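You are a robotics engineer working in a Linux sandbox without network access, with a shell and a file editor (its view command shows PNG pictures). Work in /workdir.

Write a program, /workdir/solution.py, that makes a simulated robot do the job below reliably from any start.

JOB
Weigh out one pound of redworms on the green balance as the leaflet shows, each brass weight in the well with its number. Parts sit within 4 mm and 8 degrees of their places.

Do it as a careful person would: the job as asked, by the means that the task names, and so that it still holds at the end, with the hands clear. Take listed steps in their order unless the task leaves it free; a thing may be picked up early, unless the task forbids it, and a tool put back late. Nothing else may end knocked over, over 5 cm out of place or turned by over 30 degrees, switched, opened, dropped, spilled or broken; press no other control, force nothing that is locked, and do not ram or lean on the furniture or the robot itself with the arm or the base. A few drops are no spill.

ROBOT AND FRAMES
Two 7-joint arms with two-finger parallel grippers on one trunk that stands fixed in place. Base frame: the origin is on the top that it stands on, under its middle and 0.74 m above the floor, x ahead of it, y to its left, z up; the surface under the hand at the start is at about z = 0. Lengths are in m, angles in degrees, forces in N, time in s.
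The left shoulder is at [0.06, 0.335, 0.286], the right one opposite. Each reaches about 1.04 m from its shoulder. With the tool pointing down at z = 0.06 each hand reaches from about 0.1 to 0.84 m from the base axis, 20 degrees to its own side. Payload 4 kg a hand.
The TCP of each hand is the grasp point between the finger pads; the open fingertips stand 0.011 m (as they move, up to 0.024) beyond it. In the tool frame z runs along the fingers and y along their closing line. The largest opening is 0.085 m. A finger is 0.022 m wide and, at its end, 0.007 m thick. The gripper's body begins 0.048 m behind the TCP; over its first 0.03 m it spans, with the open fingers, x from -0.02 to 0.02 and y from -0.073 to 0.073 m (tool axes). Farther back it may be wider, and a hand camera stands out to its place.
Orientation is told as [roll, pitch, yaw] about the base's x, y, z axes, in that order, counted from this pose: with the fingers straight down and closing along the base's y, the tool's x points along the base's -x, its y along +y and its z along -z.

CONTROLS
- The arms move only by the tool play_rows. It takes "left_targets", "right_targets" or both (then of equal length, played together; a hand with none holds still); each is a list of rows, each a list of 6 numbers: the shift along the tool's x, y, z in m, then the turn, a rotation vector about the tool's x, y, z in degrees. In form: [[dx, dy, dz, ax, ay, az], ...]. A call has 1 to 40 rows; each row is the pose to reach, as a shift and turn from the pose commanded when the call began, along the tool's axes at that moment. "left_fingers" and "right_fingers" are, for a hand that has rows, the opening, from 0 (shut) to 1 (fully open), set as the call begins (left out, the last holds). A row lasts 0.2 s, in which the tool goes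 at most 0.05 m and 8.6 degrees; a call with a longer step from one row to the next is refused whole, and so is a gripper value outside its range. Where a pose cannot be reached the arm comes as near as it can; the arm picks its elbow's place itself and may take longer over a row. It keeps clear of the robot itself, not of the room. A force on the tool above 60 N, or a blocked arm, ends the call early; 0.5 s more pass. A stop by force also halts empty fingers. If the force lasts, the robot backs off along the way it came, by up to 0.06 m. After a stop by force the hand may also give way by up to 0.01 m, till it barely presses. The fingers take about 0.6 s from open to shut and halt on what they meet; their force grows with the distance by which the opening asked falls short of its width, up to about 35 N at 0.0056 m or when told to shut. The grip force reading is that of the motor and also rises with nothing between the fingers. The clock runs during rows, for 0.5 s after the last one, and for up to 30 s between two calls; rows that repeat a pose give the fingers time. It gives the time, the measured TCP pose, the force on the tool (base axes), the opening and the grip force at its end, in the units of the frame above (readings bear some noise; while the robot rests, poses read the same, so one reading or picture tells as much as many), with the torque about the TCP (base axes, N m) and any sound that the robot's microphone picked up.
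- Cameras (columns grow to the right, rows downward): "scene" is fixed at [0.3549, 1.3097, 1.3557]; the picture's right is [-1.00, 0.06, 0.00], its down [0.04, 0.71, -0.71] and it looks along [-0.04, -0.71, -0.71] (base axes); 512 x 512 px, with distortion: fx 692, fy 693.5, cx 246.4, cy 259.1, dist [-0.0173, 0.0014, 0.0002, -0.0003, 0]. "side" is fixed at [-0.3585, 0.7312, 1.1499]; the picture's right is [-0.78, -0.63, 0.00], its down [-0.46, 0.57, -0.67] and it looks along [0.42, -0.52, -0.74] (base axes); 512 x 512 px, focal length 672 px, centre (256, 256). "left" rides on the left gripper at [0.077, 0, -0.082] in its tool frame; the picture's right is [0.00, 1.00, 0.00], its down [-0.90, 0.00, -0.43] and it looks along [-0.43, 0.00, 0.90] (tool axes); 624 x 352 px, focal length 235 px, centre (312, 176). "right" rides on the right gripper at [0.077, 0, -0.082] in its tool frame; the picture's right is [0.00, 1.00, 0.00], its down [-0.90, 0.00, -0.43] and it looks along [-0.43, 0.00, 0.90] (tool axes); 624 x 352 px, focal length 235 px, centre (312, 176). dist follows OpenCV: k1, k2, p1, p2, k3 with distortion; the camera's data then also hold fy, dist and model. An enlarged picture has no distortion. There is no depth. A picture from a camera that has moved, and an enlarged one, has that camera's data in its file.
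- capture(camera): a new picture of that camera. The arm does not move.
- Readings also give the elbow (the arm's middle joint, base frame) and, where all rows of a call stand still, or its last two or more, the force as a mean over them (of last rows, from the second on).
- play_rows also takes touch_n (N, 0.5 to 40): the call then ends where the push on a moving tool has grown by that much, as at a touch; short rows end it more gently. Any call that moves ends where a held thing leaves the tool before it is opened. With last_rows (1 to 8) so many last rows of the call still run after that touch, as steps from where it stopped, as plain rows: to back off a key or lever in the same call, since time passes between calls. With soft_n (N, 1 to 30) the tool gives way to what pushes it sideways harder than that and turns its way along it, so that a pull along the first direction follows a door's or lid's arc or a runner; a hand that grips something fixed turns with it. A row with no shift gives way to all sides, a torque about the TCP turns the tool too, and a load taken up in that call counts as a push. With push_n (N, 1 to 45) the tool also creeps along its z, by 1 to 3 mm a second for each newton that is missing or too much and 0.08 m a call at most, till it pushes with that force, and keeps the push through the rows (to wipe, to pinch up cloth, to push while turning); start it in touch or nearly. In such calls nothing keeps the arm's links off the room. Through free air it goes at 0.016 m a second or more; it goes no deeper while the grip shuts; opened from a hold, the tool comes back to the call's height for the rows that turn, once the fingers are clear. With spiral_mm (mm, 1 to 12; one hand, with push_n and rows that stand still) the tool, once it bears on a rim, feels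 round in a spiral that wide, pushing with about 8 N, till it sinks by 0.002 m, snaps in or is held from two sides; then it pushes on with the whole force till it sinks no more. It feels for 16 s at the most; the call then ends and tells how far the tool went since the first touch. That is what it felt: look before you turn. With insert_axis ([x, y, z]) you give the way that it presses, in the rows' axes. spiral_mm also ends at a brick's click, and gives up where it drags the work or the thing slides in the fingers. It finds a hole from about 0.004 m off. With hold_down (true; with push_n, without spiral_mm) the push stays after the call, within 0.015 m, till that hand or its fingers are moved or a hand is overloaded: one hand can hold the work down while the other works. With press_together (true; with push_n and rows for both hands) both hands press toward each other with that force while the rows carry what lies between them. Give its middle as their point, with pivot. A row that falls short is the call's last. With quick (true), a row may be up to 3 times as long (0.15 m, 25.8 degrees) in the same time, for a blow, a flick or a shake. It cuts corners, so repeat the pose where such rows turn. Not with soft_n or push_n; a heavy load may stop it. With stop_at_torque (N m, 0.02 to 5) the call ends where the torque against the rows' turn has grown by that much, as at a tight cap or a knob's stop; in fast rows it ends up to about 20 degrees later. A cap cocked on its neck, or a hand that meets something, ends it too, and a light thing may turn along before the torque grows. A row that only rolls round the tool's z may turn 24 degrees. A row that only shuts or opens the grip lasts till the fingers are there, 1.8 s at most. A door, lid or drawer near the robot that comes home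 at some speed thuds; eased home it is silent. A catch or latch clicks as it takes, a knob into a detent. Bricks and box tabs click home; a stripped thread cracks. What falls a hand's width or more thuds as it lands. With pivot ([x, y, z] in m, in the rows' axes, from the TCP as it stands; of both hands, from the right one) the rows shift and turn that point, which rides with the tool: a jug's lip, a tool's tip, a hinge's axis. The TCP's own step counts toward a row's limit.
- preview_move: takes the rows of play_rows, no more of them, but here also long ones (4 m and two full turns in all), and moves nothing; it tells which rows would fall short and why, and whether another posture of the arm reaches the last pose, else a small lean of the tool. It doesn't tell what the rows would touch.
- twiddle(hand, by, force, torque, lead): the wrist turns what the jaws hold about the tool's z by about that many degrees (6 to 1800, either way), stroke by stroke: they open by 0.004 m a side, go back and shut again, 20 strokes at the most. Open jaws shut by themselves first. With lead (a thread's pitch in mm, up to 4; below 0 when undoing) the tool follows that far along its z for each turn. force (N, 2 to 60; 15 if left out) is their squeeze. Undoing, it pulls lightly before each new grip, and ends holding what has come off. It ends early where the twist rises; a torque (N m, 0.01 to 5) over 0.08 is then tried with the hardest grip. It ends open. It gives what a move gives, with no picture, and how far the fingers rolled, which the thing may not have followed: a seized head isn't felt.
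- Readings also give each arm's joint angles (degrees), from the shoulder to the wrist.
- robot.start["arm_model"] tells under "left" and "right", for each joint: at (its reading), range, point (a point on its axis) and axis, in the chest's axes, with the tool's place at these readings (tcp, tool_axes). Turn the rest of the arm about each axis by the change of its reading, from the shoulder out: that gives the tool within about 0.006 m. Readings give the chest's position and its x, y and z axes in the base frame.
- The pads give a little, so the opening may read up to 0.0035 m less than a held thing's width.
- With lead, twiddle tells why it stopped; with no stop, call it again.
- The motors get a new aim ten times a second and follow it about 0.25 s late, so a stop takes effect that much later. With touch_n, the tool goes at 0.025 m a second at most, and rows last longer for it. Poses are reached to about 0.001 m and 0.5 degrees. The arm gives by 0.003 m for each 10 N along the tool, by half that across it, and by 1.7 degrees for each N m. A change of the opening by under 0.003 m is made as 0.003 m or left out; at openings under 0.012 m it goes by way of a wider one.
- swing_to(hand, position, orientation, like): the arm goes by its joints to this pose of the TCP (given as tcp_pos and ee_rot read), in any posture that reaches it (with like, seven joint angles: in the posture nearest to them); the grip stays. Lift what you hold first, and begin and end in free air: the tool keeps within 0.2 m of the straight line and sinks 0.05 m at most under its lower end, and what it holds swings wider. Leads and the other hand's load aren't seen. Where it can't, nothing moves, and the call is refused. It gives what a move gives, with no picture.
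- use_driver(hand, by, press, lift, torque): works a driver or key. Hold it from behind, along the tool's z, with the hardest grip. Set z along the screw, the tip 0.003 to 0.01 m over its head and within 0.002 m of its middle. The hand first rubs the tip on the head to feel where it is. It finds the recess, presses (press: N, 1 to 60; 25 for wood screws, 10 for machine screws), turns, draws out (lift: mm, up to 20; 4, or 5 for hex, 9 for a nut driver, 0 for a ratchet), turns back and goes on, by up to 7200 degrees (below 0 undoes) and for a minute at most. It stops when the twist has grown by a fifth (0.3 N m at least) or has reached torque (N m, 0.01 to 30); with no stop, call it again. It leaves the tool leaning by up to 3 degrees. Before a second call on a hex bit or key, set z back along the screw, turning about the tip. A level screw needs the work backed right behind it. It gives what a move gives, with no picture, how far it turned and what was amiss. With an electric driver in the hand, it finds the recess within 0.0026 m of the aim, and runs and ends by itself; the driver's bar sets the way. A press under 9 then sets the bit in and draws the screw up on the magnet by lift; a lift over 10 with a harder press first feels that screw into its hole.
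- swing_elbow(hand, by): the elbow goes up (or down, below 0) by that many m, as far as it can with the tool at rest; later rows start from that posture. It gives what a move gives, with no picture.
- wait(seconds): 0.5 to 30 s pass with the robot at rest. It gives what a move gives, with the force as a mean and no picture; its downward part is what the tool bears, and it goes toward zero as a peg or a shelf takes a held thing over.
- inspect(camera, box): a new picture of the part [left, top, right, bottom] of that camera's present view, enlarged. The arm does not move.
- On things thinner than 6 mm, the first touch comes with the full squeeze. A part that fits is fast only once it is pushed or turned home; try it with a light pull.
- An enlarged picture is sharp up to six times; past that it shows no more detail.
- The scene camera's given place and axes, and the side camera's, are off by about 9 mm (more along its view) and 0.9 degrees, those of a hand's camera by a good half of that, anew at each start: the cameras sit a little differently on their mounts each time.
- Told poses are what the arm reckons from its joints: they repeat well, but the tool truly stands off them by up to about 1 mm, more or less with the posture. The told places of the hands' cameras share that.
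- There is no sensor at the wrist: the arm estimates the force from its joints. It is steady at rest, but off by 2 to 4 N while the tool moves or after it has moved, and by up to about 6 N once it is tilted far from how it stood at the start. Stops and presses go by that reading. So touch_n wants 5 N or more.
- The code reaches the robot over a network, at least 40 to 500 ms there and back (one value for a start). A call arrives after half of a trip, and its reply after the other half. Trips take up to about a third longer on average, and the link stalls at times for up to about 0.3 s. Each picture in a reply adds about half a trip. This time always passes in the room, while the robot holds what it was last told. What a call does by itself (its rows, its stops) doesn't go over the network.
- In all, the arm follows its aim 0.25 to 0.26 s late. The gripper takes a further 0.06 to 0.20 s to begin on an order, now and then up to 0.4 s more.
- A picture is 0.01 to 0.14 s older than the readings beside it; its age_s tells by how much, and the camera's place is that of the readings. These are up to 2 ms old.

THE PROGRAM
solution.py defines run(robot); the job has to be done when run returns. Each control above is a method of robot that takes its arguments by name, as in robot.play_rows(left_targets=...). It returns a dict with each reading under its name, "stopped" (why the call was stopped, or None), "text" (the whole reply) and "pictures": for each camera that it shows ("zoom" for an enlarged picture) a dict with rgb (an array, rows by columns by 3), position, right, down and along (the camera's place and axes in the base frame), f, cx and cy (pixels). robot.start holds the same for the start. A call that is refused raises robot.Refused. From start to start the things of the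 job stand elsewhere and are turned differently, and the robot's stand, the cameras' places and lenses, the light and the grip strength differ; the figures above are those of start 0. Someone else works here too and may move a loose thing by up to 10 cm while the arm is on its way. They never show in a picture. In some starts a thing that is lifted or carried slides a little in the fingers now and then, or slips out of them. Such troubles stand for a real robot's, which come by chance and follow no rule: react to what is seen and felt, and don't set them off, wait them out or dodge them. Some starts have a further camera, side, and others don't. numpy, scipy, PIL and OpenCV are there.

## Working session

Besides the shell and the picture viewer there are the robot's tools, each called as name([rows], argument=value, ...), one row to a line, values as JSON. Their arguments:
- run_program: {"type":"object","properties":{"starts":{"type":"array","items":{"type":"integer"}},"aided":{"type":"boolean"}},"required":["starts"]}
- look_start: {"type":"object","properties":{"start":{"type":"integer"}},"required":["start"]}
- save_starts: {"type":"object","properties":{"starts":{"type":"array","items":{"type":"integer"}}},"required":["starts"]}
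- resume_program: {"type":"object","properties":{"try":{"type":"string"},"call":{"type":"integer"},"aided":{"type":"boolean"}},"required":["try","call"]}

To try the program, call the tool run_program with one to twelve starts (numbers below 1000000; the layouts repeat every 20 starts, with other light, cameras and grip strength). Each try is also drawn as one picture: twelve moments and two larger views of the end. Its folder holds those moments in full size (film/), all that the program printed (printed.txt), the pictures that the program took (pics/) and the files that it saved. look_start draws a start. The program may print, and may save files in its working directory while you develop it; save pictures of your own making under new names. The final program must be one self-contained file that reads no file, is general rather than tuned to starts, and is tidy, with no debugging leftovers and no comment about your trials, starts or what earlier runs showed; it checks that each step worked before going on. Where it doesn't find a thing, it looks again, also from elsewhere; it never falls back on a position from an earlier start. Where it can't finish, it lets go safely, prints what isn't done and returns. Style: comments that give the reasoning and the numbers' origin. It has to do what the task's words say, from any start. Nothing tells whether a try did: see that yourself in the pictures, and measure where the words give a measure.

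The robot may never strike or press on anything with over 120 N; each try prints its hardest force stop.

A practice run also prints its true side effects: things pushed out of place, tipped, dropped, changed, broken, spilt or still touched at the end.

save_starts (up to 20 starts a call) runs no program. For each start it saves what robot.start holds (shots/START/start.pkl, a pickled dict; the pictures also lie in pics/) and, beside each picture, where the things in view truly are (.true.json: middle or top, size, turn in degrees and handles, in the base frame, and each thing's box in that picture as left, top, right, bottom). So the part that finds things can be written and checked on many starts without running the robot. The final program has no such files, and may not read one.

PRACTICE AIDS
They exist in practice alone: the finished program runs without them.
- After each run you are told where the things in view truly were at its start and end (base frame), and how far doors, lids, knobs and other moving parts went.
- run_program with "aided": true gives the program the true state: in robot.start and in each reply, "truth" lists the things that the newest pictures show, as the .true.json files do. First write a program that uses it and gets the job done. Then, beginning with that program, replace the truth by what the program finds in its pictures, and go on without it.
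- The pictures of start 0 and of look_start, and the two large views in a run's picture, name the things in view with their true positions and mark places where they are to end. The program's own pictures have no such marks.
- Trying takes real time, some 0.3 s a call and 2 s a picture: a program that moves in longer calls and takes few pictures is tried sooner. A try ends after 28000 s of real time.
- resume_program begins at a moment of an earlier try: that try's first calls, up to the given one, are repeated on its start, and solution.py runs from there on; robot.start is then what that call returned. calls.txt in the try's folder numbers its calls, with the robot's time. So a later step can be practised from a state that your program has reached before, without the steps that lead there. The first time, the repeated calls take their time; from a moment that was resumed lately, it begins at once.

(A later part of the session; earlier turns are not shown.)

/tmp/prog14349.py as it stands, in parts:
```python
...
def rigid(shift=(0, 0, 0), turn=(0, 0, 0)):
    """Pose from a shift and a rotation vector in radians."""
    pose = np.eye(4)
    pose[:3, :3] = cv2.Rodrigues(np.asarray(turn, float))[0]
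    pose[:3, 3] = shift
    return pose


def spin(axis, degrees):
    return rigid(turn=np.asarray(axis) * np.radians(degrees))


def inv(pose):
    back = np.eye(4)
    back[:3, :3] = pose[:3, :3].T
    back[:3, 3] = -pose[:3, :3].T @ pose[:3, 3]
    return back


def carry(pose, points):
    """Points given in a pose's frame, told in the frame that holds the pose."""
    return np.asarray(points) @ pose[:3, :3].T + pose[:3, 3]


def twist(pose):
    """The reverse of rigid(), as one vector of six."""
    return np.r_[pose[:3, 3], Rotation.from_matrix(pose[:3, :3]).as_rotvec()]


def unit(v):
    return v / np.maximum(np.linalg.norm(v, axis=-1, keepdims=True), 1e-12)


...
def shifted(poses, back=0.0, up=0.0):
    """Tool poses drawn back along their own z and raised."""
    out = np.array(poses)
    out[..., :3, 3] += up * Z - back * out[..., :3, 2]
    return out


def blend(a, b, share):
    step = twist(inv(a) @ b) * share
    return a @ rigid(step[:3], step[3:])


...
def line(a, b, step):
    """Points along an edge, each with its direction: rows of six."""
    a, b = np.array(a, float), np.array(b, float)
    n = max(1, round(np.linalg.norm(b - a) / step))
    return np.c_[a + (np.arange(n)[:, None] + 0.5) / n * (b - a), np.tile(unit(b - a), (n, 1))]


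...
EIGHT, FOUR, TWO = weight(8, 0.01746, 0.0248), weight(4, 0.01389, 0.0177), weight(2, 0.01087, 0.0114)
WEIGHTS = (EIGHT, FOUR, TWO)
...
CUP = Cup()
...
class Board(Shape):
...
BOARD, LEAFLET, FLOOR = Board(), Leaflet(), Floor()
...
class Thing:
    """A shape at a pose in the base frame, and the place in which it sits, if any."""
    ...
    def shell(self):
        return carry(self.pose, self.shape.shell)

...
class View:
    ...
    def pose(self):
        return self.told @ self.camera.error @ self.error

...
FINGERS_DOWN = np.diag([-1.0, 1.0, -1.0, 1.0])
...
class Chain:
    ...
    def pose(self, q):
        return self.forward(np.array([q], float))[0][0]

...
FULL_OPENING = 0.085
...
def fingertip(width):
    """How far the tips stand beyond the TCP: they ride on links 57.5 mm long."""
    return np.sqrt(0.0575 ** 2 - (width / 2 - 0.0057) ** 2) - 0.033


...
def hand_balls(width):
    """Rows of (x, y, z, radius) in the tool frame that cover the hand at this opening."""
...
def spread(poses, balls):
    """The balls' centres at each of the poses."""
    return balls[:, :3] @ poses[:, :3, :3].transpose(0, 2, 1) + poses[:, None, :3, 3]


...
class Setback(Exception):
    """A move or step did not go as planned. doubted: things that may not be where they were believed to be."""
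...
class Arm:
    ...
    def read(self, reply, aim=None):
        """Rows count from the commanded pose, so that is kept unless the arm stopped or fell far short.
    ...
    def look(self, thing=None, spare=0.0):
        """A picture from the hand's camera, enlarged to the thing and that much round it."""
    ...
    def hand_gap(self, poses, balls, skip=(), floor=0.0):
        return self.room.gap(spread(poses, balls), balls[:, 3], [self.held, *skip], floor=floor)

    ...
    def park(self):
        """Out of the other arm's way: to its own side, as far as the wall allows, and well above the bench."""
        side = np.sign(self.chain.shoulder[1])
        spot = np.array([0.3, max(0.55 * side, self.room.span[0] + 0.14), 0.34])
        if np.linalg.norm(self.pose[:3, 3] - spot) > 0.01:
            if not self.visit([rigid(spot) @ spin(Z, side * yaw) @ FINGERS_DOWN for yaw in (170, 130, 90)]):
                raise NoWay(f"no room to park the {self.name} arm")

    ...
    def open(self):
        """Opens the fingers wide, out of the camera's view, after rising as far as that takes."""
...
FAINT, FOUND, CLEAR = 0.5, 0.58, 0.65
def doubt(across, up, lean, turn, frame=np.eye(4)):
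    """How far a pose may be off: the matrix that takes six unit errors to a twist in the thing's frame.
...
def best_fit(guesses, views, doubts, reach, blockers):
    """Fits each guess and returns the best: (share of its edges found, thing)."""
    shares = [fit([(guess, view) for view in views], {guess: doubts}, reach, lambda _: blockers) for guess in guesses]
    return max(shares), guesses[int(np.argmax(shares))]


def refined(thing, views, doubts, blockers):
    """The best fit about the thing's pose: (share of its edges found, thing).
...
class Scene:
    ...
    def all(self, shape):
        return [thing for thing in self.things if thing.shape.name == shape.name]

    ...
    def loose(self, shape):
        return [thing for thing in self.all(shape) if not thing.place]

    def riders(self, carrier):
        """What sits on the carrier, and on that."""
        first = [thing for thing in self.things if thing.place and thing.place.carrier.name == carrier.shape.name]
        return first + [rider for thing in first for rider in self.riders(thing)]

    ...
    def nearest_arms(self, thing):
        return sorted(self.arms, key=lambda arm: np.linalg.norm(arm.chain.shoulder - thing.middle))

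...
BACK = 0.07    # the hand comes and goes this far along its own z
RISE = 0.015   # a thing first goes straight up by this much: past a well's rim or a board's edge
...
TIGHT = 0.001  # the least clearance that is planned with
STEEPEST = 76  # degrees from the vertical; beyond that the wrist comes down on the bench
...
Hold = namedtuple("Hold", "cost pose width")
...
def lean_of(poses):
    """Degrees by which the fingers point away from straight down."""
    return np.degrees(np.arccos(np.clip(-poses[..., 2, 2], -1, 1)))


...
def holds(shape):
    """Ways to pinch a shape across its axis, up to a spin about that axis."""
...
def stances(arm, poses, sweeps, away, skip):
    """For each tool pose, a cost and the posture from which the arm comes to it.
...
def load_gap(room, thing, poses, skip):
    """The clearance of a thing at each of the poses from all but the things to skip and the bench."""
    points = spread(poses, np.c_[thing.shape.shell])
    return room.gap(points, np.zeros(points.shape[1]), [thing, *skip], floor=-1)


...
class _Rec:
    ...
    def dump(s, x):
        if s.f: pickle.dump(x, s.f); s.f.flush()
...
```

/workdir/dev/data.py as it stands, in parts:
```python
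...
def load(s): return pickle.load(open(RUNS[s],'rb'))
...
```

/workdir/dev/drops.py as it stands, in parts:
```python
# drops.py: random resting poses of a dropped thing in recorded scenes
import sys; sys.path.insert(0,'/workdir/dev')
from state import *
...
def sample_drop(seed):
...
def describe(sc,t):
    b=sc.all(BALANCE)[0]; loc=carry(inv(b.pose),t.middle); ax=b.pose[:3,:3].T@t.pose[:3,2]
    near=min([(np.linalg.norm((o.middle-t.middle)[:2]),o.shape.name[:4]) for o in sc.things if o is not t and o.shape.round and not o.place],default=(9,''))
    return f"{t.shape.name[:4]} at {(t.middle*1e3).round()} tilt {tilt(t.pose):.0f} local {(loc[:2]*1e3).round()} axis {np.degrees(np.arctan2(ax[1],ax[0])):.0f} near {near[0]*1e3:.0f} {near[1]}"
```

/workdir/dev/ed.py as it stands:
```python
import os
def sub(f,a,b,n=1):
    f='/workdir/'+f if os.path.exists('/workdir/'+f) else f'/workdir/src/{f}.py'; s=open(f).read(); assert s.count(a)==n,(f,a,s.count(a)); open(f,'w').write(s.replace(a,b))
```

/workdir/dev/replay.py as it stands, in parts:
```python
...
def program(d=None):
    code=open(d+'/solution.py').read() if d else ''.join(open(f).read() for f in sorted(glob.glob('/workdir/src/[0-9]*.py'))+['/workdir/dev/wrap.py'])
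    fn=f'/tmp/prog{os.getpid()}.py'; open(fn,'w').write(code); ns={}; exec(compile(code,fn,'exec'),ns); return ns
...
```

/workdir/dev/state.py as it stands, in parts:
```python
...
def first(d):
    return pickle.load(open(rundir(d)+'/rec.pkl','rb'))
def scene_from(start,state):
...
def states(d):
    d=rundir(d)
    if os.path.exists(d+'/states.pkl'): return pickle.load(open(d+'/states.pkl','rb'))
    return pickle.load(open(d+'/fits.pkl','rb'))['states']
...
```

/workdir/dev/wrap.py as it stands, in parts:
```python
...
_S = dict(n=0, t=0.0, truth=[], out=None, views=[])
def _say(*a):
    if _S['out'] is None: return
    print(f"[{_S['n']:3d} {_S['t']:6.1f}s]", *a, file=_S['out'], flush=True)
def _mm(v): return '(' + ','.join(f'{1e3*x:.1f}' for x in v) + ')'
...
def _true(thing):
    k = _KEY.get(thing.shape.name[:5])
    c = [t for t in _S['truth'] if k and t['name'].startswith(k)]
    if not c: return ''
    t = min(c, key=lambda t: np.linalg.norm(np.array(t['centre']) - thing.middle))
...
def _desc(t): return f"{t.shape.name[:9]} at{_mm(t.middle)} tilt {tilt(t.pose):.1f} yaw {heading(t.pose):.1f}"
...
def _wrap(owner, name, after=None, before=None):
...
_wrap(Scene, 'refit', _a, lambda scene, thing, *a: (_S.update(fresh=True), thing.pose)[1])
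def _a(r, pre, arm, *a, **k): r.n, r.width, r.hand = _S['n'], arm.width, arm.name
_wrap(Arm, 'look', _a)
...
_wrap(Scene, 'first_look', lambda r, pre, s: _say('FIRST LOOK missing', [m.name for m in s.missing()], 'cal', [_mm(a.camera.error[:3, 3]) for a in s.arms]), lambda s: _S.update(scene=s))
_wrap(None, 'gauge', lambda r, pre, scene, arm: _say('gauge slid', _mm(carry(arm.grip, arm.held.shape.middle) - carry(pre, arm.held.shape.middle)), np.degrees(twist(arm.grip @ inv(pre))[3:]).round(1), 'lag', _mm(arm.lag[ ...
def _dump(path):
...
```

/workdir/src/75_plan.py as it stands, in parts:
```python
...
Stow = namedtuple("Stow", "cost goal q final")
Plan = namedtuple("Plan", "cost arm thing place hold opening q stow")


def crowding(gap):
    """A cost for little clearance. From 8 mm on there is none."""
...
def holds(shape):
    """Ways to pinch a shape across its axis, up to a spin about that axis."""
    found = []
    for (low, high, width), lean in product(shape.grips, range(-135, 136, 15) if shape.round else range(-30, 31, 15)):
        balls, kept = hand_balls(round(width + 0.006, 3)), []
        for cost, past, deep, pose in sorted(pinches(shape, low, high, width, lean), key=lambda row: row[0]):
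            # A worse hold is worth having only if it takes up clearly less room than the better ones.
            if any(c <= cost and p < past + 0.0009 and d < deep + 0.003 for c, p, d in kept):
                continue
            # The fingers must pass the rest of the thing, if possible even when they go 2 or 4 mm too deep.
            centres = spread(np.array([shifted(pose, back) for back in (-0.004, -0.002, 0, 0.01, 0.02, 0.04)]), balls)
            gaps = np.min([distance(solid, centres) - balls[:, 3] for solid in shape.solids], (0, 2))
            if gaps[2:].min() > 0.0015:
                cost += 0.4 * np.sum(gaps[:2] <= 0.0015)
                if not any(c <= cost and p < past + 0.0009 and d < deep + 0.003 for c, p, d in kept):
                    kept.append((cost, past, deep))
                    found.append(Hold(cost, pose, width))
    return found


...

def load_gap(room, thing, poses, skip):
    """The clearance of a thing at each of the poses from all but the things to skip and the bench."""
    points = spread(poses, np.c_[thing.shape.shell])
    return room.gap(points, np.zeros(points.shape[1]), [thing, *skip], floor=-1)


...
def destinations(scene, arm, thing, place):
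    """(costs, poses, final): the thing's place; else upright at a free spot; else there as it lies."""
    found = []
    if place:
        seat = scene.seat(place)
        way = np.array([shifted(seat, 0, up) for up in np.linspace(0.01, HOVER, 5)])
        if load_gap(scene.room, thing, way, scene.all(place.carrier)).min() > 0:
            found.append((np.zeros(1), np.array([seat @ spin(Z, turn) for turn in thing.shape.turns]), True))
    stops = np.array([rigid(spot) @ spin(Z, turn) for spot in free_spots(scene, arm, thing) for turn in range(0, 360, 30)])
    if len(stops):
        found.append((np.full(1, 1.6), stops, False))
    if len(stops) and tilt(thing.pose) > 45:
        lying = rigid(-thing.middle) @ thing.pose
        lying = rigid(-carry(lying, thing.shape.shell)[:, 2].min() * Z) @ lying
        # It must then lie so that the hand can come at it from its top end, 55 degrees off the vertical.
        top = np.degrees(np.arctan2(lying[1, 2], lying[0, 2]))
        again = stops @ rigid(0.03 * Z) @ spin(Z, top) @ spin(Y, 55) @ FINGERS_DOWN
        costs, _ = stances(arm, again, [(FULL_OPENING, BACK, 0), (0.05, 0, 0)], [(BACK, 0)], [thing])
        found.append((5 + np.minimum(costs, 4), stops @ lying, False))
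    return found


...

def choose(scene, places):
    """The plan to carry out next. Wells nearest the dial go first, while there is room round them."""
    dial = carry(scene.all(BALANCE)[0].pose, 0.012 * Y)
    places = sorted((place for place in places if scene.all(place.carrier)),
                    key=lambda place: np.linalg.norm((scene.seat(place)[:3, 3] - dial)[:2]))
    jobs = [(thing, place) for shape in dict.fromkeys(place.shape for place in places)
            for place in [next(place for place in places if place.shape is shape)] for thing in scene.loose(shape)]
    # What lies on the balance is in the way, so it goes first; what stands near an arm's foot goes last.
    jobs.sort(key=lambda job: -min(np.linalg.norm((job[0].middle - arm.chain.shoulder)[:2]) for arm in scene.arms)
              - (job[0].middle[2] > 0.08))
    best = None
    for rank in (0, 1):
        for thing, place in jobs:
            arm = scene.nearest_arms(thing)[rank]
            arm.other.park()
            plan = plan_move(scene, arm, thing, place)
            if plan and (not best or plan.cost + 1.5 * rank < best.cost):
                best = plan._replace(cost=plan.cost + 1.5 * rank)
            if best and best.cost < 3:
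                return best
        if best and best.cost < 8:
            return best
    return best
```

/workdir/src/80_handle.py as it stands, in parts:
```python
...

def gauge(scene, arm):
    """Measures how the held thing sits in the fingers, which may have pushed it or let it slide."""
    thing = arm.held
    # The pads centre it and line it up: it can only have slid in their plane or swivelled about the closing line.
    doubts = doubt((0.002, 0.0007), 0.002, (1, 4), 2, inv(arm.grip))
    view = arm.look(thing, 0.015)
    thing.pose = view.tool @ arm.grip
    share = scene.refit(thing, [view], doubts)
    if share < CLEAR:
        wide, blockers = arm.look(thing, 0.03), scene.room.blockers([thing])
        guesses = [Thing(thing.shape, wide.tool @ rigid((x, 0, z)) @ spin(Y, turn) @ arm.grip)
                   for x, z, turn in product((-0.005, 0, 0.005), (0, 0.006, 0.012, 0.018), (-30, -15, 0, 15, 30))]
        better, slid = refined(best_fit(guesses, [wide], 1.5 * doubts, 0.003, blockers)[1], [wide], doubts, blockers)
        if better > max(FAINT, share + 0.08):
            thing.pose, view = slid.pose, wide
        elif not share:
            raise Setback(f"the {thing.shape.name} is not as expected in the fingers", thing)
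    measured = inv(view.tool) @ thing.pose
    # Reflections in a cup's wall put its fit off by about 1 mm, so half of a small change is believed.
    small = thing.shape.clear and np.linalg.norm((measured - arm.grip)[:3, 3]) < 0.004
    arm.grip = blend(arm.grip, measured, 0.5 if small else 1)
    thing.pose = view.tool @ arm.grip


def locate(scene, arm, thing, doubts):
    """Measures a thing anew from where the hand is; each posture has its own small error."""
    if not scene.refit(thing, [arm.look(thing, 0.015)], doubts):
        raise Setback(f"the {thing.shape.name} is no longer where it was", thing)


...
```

```bash
cd /workdir && cat > /tmp/e2.py <<'E'
import sys; sys.path.insert(0,'/workdir/dev')
from ed import sub
s=open('/workdir/src/80_handle.py').read()
a=s.index('def gauge('); b=s.index('def locate(')
s=s[:a]+'''def gauge(scene, arm):
    """Measures how the held thing sits in the fingers, which may have pushed it or let it slide."""
    thing, blockers = arm.held, scene.room.blockers([arm.held])
    # The pads centre it and line it up: it can only have slid in their plane or swivelled about the closing line.
    doubts = doubt((0.002, 0.0007), 0.002, (1, 4), 2, inv(arm.grip))
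    view = arm.look(thing, 0.015)
    share, seen = refined(Thing(thing.shape, view.tool @ arm.grip), [view], doubts, blockers)
    if share < CLEAR:
        wide = arm.look(thing, 0.03)
        guesses = [Thing(thing.shape, wide.tool @ rigid((x, 0, z)) @ spin(Y, turn) @ arm.grip)
                   for x, z, turn in product((-0.005, 0, 0.005), (0, 0.006, 0.012, 0.018), (-30, -15, 0, 15, 30))]
        better, slid = refined(best_fit(guesses, [wide], 1.5 * doubts, 0.003, blockers)[1], [wide], doubts, blockers)
        if better > max(FOUND, share + 0.13):  # the best of sixty guesses gains up to 0.1 by chance alone
            share, seen, view = better, slid, wide
    if share < FAINT - 0.1:  # in front of its like, a thing shows fewer of its edges than it otherwise would
        raise Setback(f"the {thing.shape.name} is not as expected in the fingers", thing)
    measured = inv(view.tool) @ seen.pose
    # Reflections in a cup's wall put its fit off by about 1 mm, so half of a small change is believed.
    small = thing.shape.clear and np.linalg.norm((measured - arm.grip)[:3, 3]) < 0.004
    arm.grip = blend(arm.grip, measured, 0 if share < FAINT else 0.5 if small else 1)
    thing.pose = view.tool @ arm.grip


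'''+s[b:]
open('/workdir/src/80_handle.py','w').write(s)
sub('dev/wrap.py','''_wrap(None, 'gauge', lambda r, pre, scene, arm: _say('gauge slid', _mm(carry(arm.grip, arm.held.shape.middle) - carry(pre, arm.held.shape.middle)), np.degrees(twist(arm.grip @ inv(pre))[3:]).round(1), 'lag', _mm(arm.lag[:3, 3])), lambda scene, arm: arm.grip)''',
'''def _a(r, pre, scene, arm):
    t = arm.held; v = _S['look']; _S['views'].append((_S['n'], [v], Thing(t.shape, t.pose), Thing(t.shape, v.tool @ pre)))
    _say(f"gauge {_S['share']:.2f} {_desc(t)} slid", _mm(carry(arm.grip, t.shape.middle) - carry(pre, t.shape.middle)), np.degrees(twist(arm.grip @ inv(pre))[3:]).round(1), 'lag', _mm(arm.lag[:3, 3]), _true(t))
_wrap(None, 'gauge', _a, lambda scene, arm: (_S.update(fresh=True), arm.grip)[1])''')
sub('dev/wrap.py',"r.n, r.width, r.hand = _S['n'], arm.width, arm.name","r.n, r.width, r.hand, _S['look'] = _S['n'], arm.width, arm.name, r")
E
python3 /tmp/e2.py; cat > /tmp/d4.py <<'E'
import sys; sys.path.insert(0,'/workdir/dev')
from drops import *
import drops
def why(sc,t):
    print(describe(sc,t))
    t.pose = t.pose @ spin(Z, np.degrees(np.arctan2(t.pose[2, 1], t.pose[2, 0])))
    table, spins = holds(t.shape), np.array([spin(Z, turn) for turn in range(0, 360, 15)])
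    for arm in sc.arms:
        arm.other.park(); n=np.zeros(5,int); bestgap=-1
        touching = min(0.001, load_gap(sc.room, t, t.pose[None], sc.all(BOARD))[0]) - 0.001
        for hold in table:
            g=t.pose@spins@hold.pose; g=g[lean_of(g)<STEEPEST]; n[0]+=len(g)
            if not len(g): continue
            gap=np.min([arm.hand_gap(shifted(g,b,0),hand_balls(round(w,3)),[t]) for w,b in [(hold.width,0),*((hold.width+.007,b) for b in (0,.01,.022,.04))]],0); bestgap=max(bestgap,gap.max())
            g=g[gap>=TIGHT]; n[1]+=len(g)
            if not len(g): continue
            lifted = np.min([load_gap(sc.room, t, shifted(g, back, RISE) @ np.linalg.inv(g) @ t.pose, sc.all(BOARD)) for back in (0, 0.02, 0.04, BACK)], 0)
            g=g[lifted>=touching]; n[2]+=len(g)
            if not len(g): continue
            c,_=stances(arm,g,[(hold.width,0,0)],[(BACK,0),(BACK,RISE)],[t]); n[3]+=np.isfinite(c).sum()
            c,_=stances(arm,g,[(hold.width,0,0),(FULL_OPENING, BACK, 0), (hold.width, 0, RISE), (hold.width, 0.035, RISE)],[(BACK,0),(BACK,RISE)],[t]); n[4]+=np.isfinite(c).sum()
        print('  ',arm.name,n,f'best hand gap {bestgap*1e3:.1f}')
for seed in (75,88):
    d,sc,t,place=sample_drop(seed); why(sc,t)
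d='runs/010_start19'; sc=scene_from(first(d),states(d)[-1]); t=sc.loose(TWO)[0]; why(sc,t)
for o in sc.loose(CUP): sc.things.remove(o)
why(sc,t)
E
OMP_NUM_THREADS=1 python3 /tmp/d4.py
```

```text
8 oz at [207. -78.  18.] tilt 90 local [-70.  86.] axis -56 near 224 cup 
   left [2300    5    5    1    1] best hand gap 2.0
   right [2300    5    5    1    1] best hand gap 2.0
2 oz at [311. 156.  10.] tilt 100 local [-93.  71.] axis 122 near 78 8 oz
   left [1802    0    0    0    0] best hand gap 0.2
   right [1802    0    0    0    0] best hand gap 0.2
2 oz at [290. -35.  10.] tilt 100 local [14. 77.] axis -26 near 71 cup 
   left [1802    0    0    0    0] best hand gap -10.3
   right [1802    0    0    0    0] best hand gap -10.3
2 oz at [290. -35.  10.] tilt 100 local [14. 77.] axis -26 near 9000 
   left [1802    0    0    0    0] best hand gap -5.9
   right [1802    0    0    0    0] best hand gap -5.9
```

```bash
cd /workdir && cat > /tmp/e3.py <<'E'
import sys; sys.path.insert(0,'/workdir/dev')
from ed import sub
sub('75_plan','''    """Ways to pinch a shape across its axis, up to a spin about that axis."""
    found = []
''','''    """Ways to pinch a shape, up to a spin about its axis."""
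    found, length = [], shape.shell[:, 2].max()
    if shape in WEIGHTS:  # one that lies along the balance's foot is free only at its two ends
        found += [Hold(1.5 - 100 * past, rigid(length / 2 * Z) @ spin(X, side) @ rigid((past - fingertip(length)) * Z), length)
                  for side, past in product((-90, 90), (0.001, 0.004))]
''')
E
python3 /tmp/e3.py; OMP_NUM_THREADS=1 python3 /tmp/d4.py
cat > /tmp/d5.py <<'E'
import sys; sys.path.insert(0,'/workdir/dev')
from drops import *
def hard(seed):
    d,sc,t,place=sample_drop(seed); loc=np.abs(carry(inv(sc.all(BALANCE)[0].pose),t.middle)[:2])-[.135,.052]
    return seed if loc.max()<t.shape.radius+.012 else None
from multiprocessing import Pool
with Pool(2) as p: S=[s for s in p.imap(hard,range(1000,1900)) if s]
print(len(S),S); pickle.dump(S,open('/tmp/hard.pkl','wb'))
E
OMP_NUM_THREADS=1 timeout 550 python3 /tmp/d5.py
```

```text
8 oz at [207. -78.  18.] tilt 90 local [-70.  86.] axis -56 near 224 cup 
   left [2344    7    7    3    3] best hand gap 6.4
   right [2344    7    7    3    3] best hand gap 6.4
2 oz at [311. 156.  10.] tilt 100 local [-93.  71.] axis 122 near 78 8 oz
   left [1846    0    0    0    0] best hand gap 0.2
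   right [1846    0    0    0    0] best hand gap 0.2
2 oz at [290. -35.  10.] tilt 100 local [14. 77.] axis -26 near 71 cup 
   left [1846    0    0    0    0] best hand gap -10.3
   right [1846    0    0    0    0] best hand gap -10.3
2 oz at [290. -35.  10.] tilt 100 local [14. 77.] axis -26 near 9000 
   left [1846    0    0    0    0] best hand gap -1.2
   right [1846    0    0    0    0] best hand gap -1.2
209 [1010, 1017, 1020, 1021, 1027, 1034, 1037, 1040, 1041, 1045, 1048, 1049, 1069, 1083, 1085, 1086, 1088, 1097, 1100, 1104, 1106, 1108, 1109, 1114, 1137, 1141, 1142, 1143, 1147, 1149, 1150, 1155, 1158, 1163, 1164, 1171, 1175, 1180, 1181, 1183, 1186, 1187, 1193, 1195, 1201, 1203, 1206, 1209, 1210, 1214, 1217, 1218, 1221, 1229, 1230, 1237, 1239, 1251, 1258, 1269, 1271, 1277, 1279, 1289, 1293, 1297, 1299, 1302, 1306, 1312, 1314, 1321, 1341, 1344, 1345, 1350, 1355, 1359, 1364, 1368, 1369, 1370, 1372, 1374, 1376, 1383, 1384, 1386, 1389, 1392, 1400, 1407, 1408, 1409, 1414, 1417, 1421, 1425, 1428, 1431, 1436, 1438, 1440, 1449, 1453, 1459, 1476, 1480, 1481, 1484, 1490, 1496, 1503, 1507, 1511, 1515, 1519, 1522, 1526, 1531, 1537, 1542, 1543, 1544, 1545, 1549, 1555, 1557, 1559, 1561, 1564, 1565, 1573, 1577, 1580, 1581, 1583, 1584, 1587, 1588, 1589, 1617, 1618, 1619, 1621, 1624, 1625, 1631, 1633, 1636, 1639, 1646, 1647, 1648, 1652, 1654, 1663, 1670, 1674, 1676, 1682, 1687, 1690, 1691, 1700, 1712, 1716, 1721, 1731, 1733, 1734, 1743, 1744, 1746, 1749, 1750, 1752, 1758, 1765, 1767, 1774, 1782, 1783, 1797, 1798, 1803, 1808, 1809, 1823, 1824, 1825, 1827, 1830, 1835, 1838, 1841, 1847, 1854, 1858, 1860, 1862, 1864, 1868, 1876, 1878, 1882, 1884, 1889, 1898]
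```

```bash
cd /workdir && cat > /tmp/e4.py <<'E'
import sys; sys.path.insert(0,'/workdir/dev')
from ed import sub
sub('75_plan','''Plan = namedtuple("Plan", "cost arm thing place hold opening q stow")
''','''Plan = namedtuple("Plan", "cost arm thing place hold opening q stow")
# pose: the tool's as the stroke begins, in the thing's frame. q: the posture from which the hand comes to that.
Push = namedtuple("Push", "cost pose stroke q")
''')
sub('75_plan','''def load_gap(room, thing, poses, skip):
    """The clearance of a thing at each of the poses from all but the things to skip and the bench."""
    points = spread(poses, np.c_[thing.shape.shell])
    return room.gap(points, np.zeros(points.shape[1]), [thing, *skip], floor=-1)
''','''def load_gap(scene, thing, poses, skip):
    """The clearance of a thing at each of the poses from all but the things to skip and the bench."""
    points = spread(poses, thing.shape.shell)
    return scene.room.gap(points, np.zeros(points.shape[1]), [thing, *scene.riders(thing), *skip], floor=-1)
''')
sub('75_plan','load_gap(scene.room, ','load_gap(scene, ',3)
sub('75_plan','''def choose(scene, places):''','''def plan_push(scene, arm, thing):
    """The best way for this arm to push a thing into the open with shut fingers, or None."""
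    bottom, top = thing.shell[:, 2].min(), thing.shell[:, 2].max()
    under = [board for board in scene.all(BOARD) if bottom > Board.THICK / 2]
    touching = min(0.001, load_gap(scene, thing, thing.pose[None], under)[0]) - 0.001
    balls, lengths, best = hand_balls(0.0), np.linspace(0.01, 0.06, 6), None
    tips = np.array([spin(Z, yaw) @ spin(Y, pitch) @ spin(X, roll) @ FINGERS_DOWN @ rigid(-fingertip(0) * Z)
                     for yaw, pitch, roll in product(range(0, 360, 20), range(-54, 55, 18), (-25, 0, 25))])
    tips[:, 2, 3] -= (spread(tips, balls)[..., 2] - balls[:, 3]).min(1)  # the lowest corner at height 0
    for way in (spin(Z, turn)[:3, 0] for turn in range(0, 360, 15)):
        free = load_gap(scene, thing, np.array([rigid(length * way) @ thing.pose for length in lengths]), under)
        travel = lengths[np.cumprod(free >= touching) > 0].max(initial=0)
        if travel < 0.02:
            continue
        # What is won: room for a ball the size of the hand above the thing.
        above = (thing.middle + travel * way + 0.07 * Z)[None, None]
        worth = 60 * scene.room.gap(above, np.full(1, 0.07), [thing], floor=-1)[0] + 20 * travel
        behind = ((thing.middle - thing.shell) @ way).max() + 0.014  # half a fingertip, and 3 mm
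        stroke = (0.014 + travel) * way
        starts = np.concatenate([rigid((thing.middle - behind * way) * [1, 1, 0] + (bottom + share * (top - bottom)) * Z) @ tips
                                 for share in (0.25, 0.7)])
        for part in (0.25, 0.5, 0.75, 1):
            starts = starts[arm.hand_gap(rigid(part * stroke) @ starts, balls, [thing]) >= TIGHT] if len(starts) else starts
        if len(starts):
            sweeps = [(0, back, 0) for back in (0, 0.02, 0.04, BACK)]
            costs, postures = stances(arm, starts, sweeps + [(FULL_OPENING, BACK, 0)], [(BACK, 0)], [])
            costs += stances(arm, rigid(stroke) @ starts, sweeps, [(BACK, 0)], [thing])[0]
            costs = costs / 4 + (starts[:, 2, 3] > np.median(starts[:, 2, 3])) * 0.2 - worth
            i = costs.argmin()
            if costs[i] < (best.cost if best else np.inf):
                best = Push(costs[i], inv(thing.pose) @ starts[i], stroke, postures[i])
    return best


def choose(scene, places):''')
E
python3 /tmp/e4.py; sed -i 's/load_gap(sc.room,/load_gap(sc,/g' /tmp/d4.py; cat > /tmp/d6.py <<'E'
import sys; sys.path.insert(0,'/workdir/dev')
from drops import *
def push(sc,t):
    print(describe(sc,t)); b=sc.all(BALANCE)[0]
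    for arm in sc.nearest_arms(t):
        arm.other.park(); t0=time.process_time(); p=plan_push(sc,arm,t)
        if p:
            pose=t.pose@p.pose; tip=carry(pose,fingertip(0)*Z)
            print('  ',arm.name,f"cost {p.cost:.2f} stroke(local) {(b.pose[:3,:3].T@p.stroke*1e3).round()} lean {lean_of(pose):.0f} tip local {(carry(inv(b.pose),tip)*1e3).round()} {time.process_time()-t0:.0f}s")
        else: print('  ',arm.name,None,f"{time.process_time()-t0:.0f}s")
for seed in (75,88):
    d,sc,t,place=sample_drop(seed); push(sc,t)
d='runs/010_start19'; sc=scene_from(first(d),states(d)[-1]); t=sc.loose(TWO)[0]; push(sc,t)
for o in sc.loose(CUP): sc.things.remove(o)
push(sc,t)
E
OMP_NUM_THREADS=1 python3 /tmp/d6.py
```

```text
8 oz at [207. -78.  18.] tilt 90 local [-70.  86.] axis -56 near 224 cup 
   right cost -0.85 stroke(local) [28. 68. -0.] lean 36 tip local [-82.  56.  30.] 17s
   left cost 0.66 stroke(local) [59. 45. -0.] lean 30 tip local [-95.  66.  30.] 17s
2 oz at [311. 156.  10.] tilt 100 local [-93.  71.] axis 122 near 78 8 oz
   left cost 0.92 stroke(local) [58. 46. -0.] lean 58 tip local [-113.   55.   24.] 8s
   right cost 2.77 stroke(local) [73. 11. -0.] lean 18 tip local [-119.   67.    6.] 5s
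2 oz at [290. -35.  10.] tilt 100 local [14. 77.] axis -26 near 71 cup 
   right None 2s
   left cost 2.90 stroke(local) [73. 11. -0.] lean 30 tip local [-17.  72.  22.] 2s
2 oz at [290. -35.  10.] tilt 100 local [14. 77.] axis -26 near 9000 
   right cost 2.21 stroke(local) [73. 11. -0.] lean 30 tip local [-17.  72.  22.] 5s
   left cost 2.14 stroke(local) [73. 11. -0.] lean 18 tip local [-17.  72.  19.] 6s
```

```bash
cd /workdir && python3 - <<'E'
s=open('/workdir/src/75_plan.py').read()
a=s.index('def plan_push('); b=s.index('def choose(')
s=s[:a]+'''def plan_push(scene, arm, thing):
    """The best way for this arm to push a weight or cup into the open with shut fingers, or None."""
    bottom, top = thing.shell[:, 2].min(), thing.shell[:, 2].max()
    body = carry(thing.pose, np.mean(thing.shape.grips[0][:2]) * Z)
    under = scene.all(BOARD) if bottom > Board.THICK / 2 else []
    touching = min(0.001, load_gap(scene, thing, thing.pose[None], under)[0]) - 0.001
    balls, lengths, pushes = hand_balls(0.0), np.linspace(0.01, 0.06, 6), []
    # Tool poses that have the lowest 5 mm of the fingertips, which do the pushing, standing on the origin.
    tools = np.array([spin(Z, yaw) @ spin(Y, pitch) @ spin(X, roll) @ FINGERS_DOWN
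                      for yaw, pitch, roll in product(range(0, 360, 20), range(-54, 55, 18), (-25, 0, 25))])
    for tool, points in zip(tools, spread(tools, balls) - balls[:, 3:] * Z):
        lowest = points[:, 2].min()
        tool[:3, 3] -= [*points[points[:, 2] < lowest + 0.005, :2].mean(0), lowest]
    for way in (spin(Z, turn)[:3, 0] for turn in range(0, 360, 20)):
        free = load_gap(scene, thing, np.array([rigid(length * way) @ thing.pose for length in lengths]), under)
        travel = lengths[np.cumprod(free >= touching) > 0].max(initial=0)
        # What a push is worth: the room that it wins for a ball the size of the hand, above the thing.
        above = (body + travel * way + 0.07 * Z)[None, None]
        worth = 60 * scene.room.gap(above, np.full(1, 0.07), [thing], floor=-1)[0] + 20 * travel
        start, stroke = body - (((body - thing.shell) @ way).max() + 0.012) * way, (0.012 + travel) * way
        for share in (0.25, 0.65) if travel > 0.015 else ():  # low if there is room, else over the balance's foot
            poses = rigid((*start[:2], bottom + share * (top - bottom))) @ tools
            for part in (0.25, 0.5, 0.75):
                poses = poses[arm.hand_gap(rigid(part * stroke) @ poses, balls, [thing]) >= TIGHT]
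            sweeps = [(0, back, 0) for back in (0, 0.02, 0.04, BACK)]
            costs, postures = stances(arm, poses, sweeps + [(FULL_OPENING, BACK, 0)], [(BACK, 0)], [])
            costs += stances(arm, rigid(stroke) @ poses, sweeps, [(BACK, 0)], [thing])[0]
            pushes += [Push(costs[i] / 4 + share - worth, inv(thing.pose) @ poses[i], stroke, postures[i])
                       for i in np.argsort(costs)[:1] if np.isfinite(costs[i])]
    return min(pushes, key=itemgetter(0), default=None)


'''+s[b:]
open('/workdir/src/75_plan.py','w').write(s)
E
cat > /tmp/d7.py <<'E'
import sys; sys.path.insert(0,'/workdir/dev')
from drops import *
def one(seed):
    d,sc,t,place=sample_drop(seed); t0=time.process_time(); out=f"{seed} {describe(sc,t)}"
    def tryit(f,*a):
        for arm in sc.nearest_arms(t):
            arm.other.park(); p=f(sc,arm,t,*a)
            if p: return p
    for k in range(5):
        p=tryit(plan_move,place)
        if p: return out+f" OK {p.cost:.1f} {'axial' if abs(p.hold.pose[2,1])>.9 else ''} {time.process_time()-t0:.0f}s"
        others=[o for o in sc.things if o is not t and o.shape.round and not o.place and np.linalg.norm(o.middle-t.middle)<.12]
        for o in others: sc.things.remove(o)
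        if others: out+=' clear'; continue
        p=tryit(plan_push)
        if not p: break
        t.pose=rigid(p.stroke-.012*unit(p.stroke))@t.pose; out+=f' push({p.cost:.1f})'
    return out+f" NONE {time.process_time()-t0:.0f}s"
from multiprocessing import Pool
S=pickle.load(open('/tmp/hard.pkl','rb'))
with Pool(2) as p:
    for l in p.imap(one,S[int(sys.argv[1]):int(sys.argv[2])]): print(l,flush=True)
E
OMP_NUM_THREADS=1 python3 /tmp/d6.py; (OMP_NUM_THREADS=1 nohup python3 /tmp/d7.py 0 110 > /tmp/d7.txt 2>&1 &); sleep 420; grep -E 'push|clear|NONE|axial|Error' /tmp/d7.txt; wc -l /tmp/d7.txt
```

```text
8 oz at [207. -78.  18.] tilt 90 local [-70.  86.] axis -56 near 224 cup 
   right cost -0.74 stroke(local) [33. 64. -0.] lean 36 tip local [-91.  56.  29.] 14s
   left cost 1.09 stroke(local) [66. 28. -0.] lean 18 tip local [-104.   76.   26.] 12s
2 oz at [311. 156.  10.] tilt 100 local [-93.  71.] axis 122 near 78 8 oz
   left cost 2.93 stroke(local) [66. 28. -0.] lean 43 tip local [-111.   46.   21.] 7s
   right None 6s
2 oz at [290. -35.  10.] tilt 100 local [14. 77.] axis -26 near 71 cup 
   right None 3s
   left None 2s
2 oz at [290. -35.  10.] tilt 100 local [14. 77.] axis -26 near 9000 
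   right cost 2.26 stroke(local) [71. 10. -0.] lean 43 tip local [-13.  69.  15.] 5s
   left cost 2.31 stroke(local) [71. 10. -0.] lean 30 tip local [-15.  70.  12.] 6s
1010 cup  at [ 401. -134.   26.] tilt 86 local [ 50. -76.] axis -7 near 181 cup  push(1.8) OK 5.7  30s
1017 cup  at [188. 254.  26.] tilt 86 local [135. -72.] axis 27 near 9000  push(0.9) OK 5.1  28s
1020 2 oz at [396. 104.  10.] tilt 100 local [-73. -79.] axis -17 near 251 cup  OK 10.4 axial 9s
1040 2 oz at [426. 224.  10.] tilt 100 local [151.  31.] axis 74 near 309 cup  push(1.0) OK 5.5  27s
1041 8 oz at [ 164. -133.   18.] tilt 90 local [-138.   68.] axis -173 near 168 cup  OK 11.5 axial 12s
1069 cup  at [143. -54.  34.] tilt 0 local [103. -81.] axis 157 near 9000  NONE 18s
1083 8 oz at [273.  62.  18.] tilt 90 local [-71. -75.] axis 7 near 269 cup  OK 10.6 axial 10s
1097 4 oz at [361.  76.  14.] tilt 90 local [ -4. -71.] axis -19 near 200 cup  OK 10.5 axial 12s
1106 cup  at [370. -45.  26.] tilt 86 local [ 39. -80.] axis 10 near 273 cup  push(1.5) OK 6.2  24s
1114 cup  at [304.  -6.  26.] tilt 86 local [-35. -80.] axis 10 near 182 cup  push(1.8) OK 10.4  26s
1141 2 oz at [354. -19.  10.] tilt 100 local [ 16. -71.] axis -57 near 148 cup  push(3.0) OK 6.5  31s
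1175 2 oz at [ 321. -196.   10.] tilt 100 local [-51. -80.] axis 39 near 176 cup  push(-0.3) OK 8.4  39s
1193 cup  at [545.  80.  26.] tilt 86 local [169.  12.] axis 115 near 271 cup  push(2.4) push(3.0) push(2.7) push(2.0) push(2.7) NONE 48s
1201 2 oz at [330.  84.  10.] tilt 100 local [ -5. -74.] axis 34 near 243 cup  push(0.1) OK 8.3  40s
1218 2 oz at [316. 226.  10.] tilt 100 local [-80.  69.] axis -163 near 218 cup  push(0.6) OK 10.0  34s
1229 4 oz at [227. -75.  14.] tilt 90 local [-53.  73.] axis 141 near 230 cup  OK 14.2 axial 9s
1258 cup  at [ 146. -162.   26.] tilt 86 local [176.  -1.] axis 158 near 192 cup  push(3.8) push(0.5) OK 8.1  45s
60 /tmp/d7.txt
```

```bash
cd /workdir && ls && wc -l src/*.py && cat build.sh && cat /tmp/d7.txt | tail -30
```

```text
build.sh
dev
pics
runs
shots
solution.py
src
start0
v
    11 src/00_head.py
   118 src/10_geometry.py
   242 src/20_shapes.py
   132 src/30_camera.py
   112 src/40_kinematics.py
   125 src/45_room.py
   255 src/50_arm.py
    48 src/55_look.py
   155 src/60_fit.py
   162 src/65_search.py
   244 src/70_scene.py
   263 src/75_plan.py
   182 src/80_handle.py
    70 src/90_job.py
  2119 total
#!/bin/bash
# build.sh [extra dev files]: concatenates src into solution.py
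cd /workdir; cat src/[0-9]*.py "$@" > solution.py
1171 cup  at [467. 162.  34.] tilt 0 local [159. -43.] axis 26 near 405 cup  OK 7.3  4s
1175 2 oz at [ 321. -196.   10.] tilt 100 local [-51. -80.] axis 39 near 176 cup  push(-0.3) OK 8.4  39s
1180 2 oz at [479.  80.  10.] tilt 100 local [-156.  -65.] axis -167 near 210 cup  OK 7.4  8s
1181 8 oz at [267. 122.  22.] tilt 0 local [-172.  -68.] axis -56 near 213 2 oz OK 0.6  0s
1183 cup  at [345. -47.  26.] tilt 86 local [  19. -101.] axis 110 near 241 cup  OK 8.4  8s
1186 2 oz at [486.  94.  15.] tilt 0 local [-158.  -48.] axis 76 near 252 cup  OK 1.7  6s
1187 cup  at [352. -70.  26.] tilt 86 local [-68. -96.] axis 93 near 9000  OK 8.3  7s
1193 cup  at [545.  80.  26.] tilt 86 local [169.  12.] axis 115 near 271 cup  push(2.4) push(3.0) push(2.7) push(2.0) push(2.7) NONE 48s
1195 cup  at [374. -80.  34.] tilt 0 local [ 54. -96.] axis -56 near 9000  OK 2.8  9s
1201 2 oz at [330.  84.  10.] tilt 100 local [ -5. -74.] axis 34 near 243 cup  push(0.1) OK 8.3  40s
1203 cup  at [251. -96.  26.] tilt 86 local [175.  47.] axis -164 near 218 cup  OK 9.0  13s
1206 8 oz at [332. 147.  18.] tilt 90 local [-42. -90.] axis -68 near 264 4 oz OK 6.3  15s
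1209 4 oz at [275. 215.  18.] tilt 0 local [-122.   75.] axis 24 near 189 cup  OK 4.1  22s
1210 2 oz at [221.  36.  15.] tilt 0 local [-95.  71.] axis 41 near 198 cup  OK 3.4  12s
1214 cup  at [ 285. -133.   26.] tilt 86 local [172.  96.] axis -19 near 9000  OK 5.5  6s
1217 2 oz at [211.  49.  10.] tilt 100 local [-143.  -66.] axis -101 near 253 cup  OK 7.4  10s
1218 2 oz at [316. 226.  10.] tilt 100 local [-80.  69.] axis -163 near 218 cup  push(0.6) OK 10.0  34s
1221 cup  at [ 224. -279.   35.] tilt 86 local [-178.  -88.] axis -94 near 181 cup  OK 2.5  8s
1229 4 oz at [227. -75.  14.] tilt 90 local [-53.  73.] axis 141 near 230 cup  OK 14.2 axial 9s
1230 cup  at [238. -55.  26.] tilt 86 local [156. 105.] axis 7 near 177 cup  OK 5.4  9s
1237 2 oz at [265. 277.  10.] tilt 100 local [ 56. -76.] axis -88 near 281 cup  OK 5.9  11s
1239 4 oz at [450. 205.  27.] tilt 0 local [-169.  -60.] axis 7 near 401 cup  OK 0.8  1s
1251 4 oz at [394.  37.  14.] tilt 90 local [147.  63.] axis -168 near 116 cup  OK 9.6  16s
1258 cup  at [ 146. -162.   26.] tilt 86 local [176.  -1.] axis 158 near 192 cup  push(3.8) push(0.5) OK 8.1  45s
1269 4 oz at [269. 186.  14.] tilt 90 local [-6. 70.] axis 90 near 123 2 oz OK 5.5  24s
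1271 2 oz at [346. 103.  10.] tilt 100 local [-21. -68.] axis -24 near 199 cup  push(1.1) OK 8.9 axial 33s
1277 4 oz at [393. 135.  14.] tilt 90 local [-8. 85.] axis -148 near 155 8 oz OK 9.8 axial 11s
1279 cup  at [469.  42.  26.] tilt 86 local [ 94. -90.] axis -48 near 452 cup  OK 6.8  7s
1289 cup  at [365. -32.  26.] tilt 86 local [ 31. -80.] axis -12 near 472 cup  push(1.2) OK 2.6  28s
1293 cup  at [526. -22.  26.] tilt 86 local [176.  -7.] axis -24 near 9000  OK 3.9  7s
```

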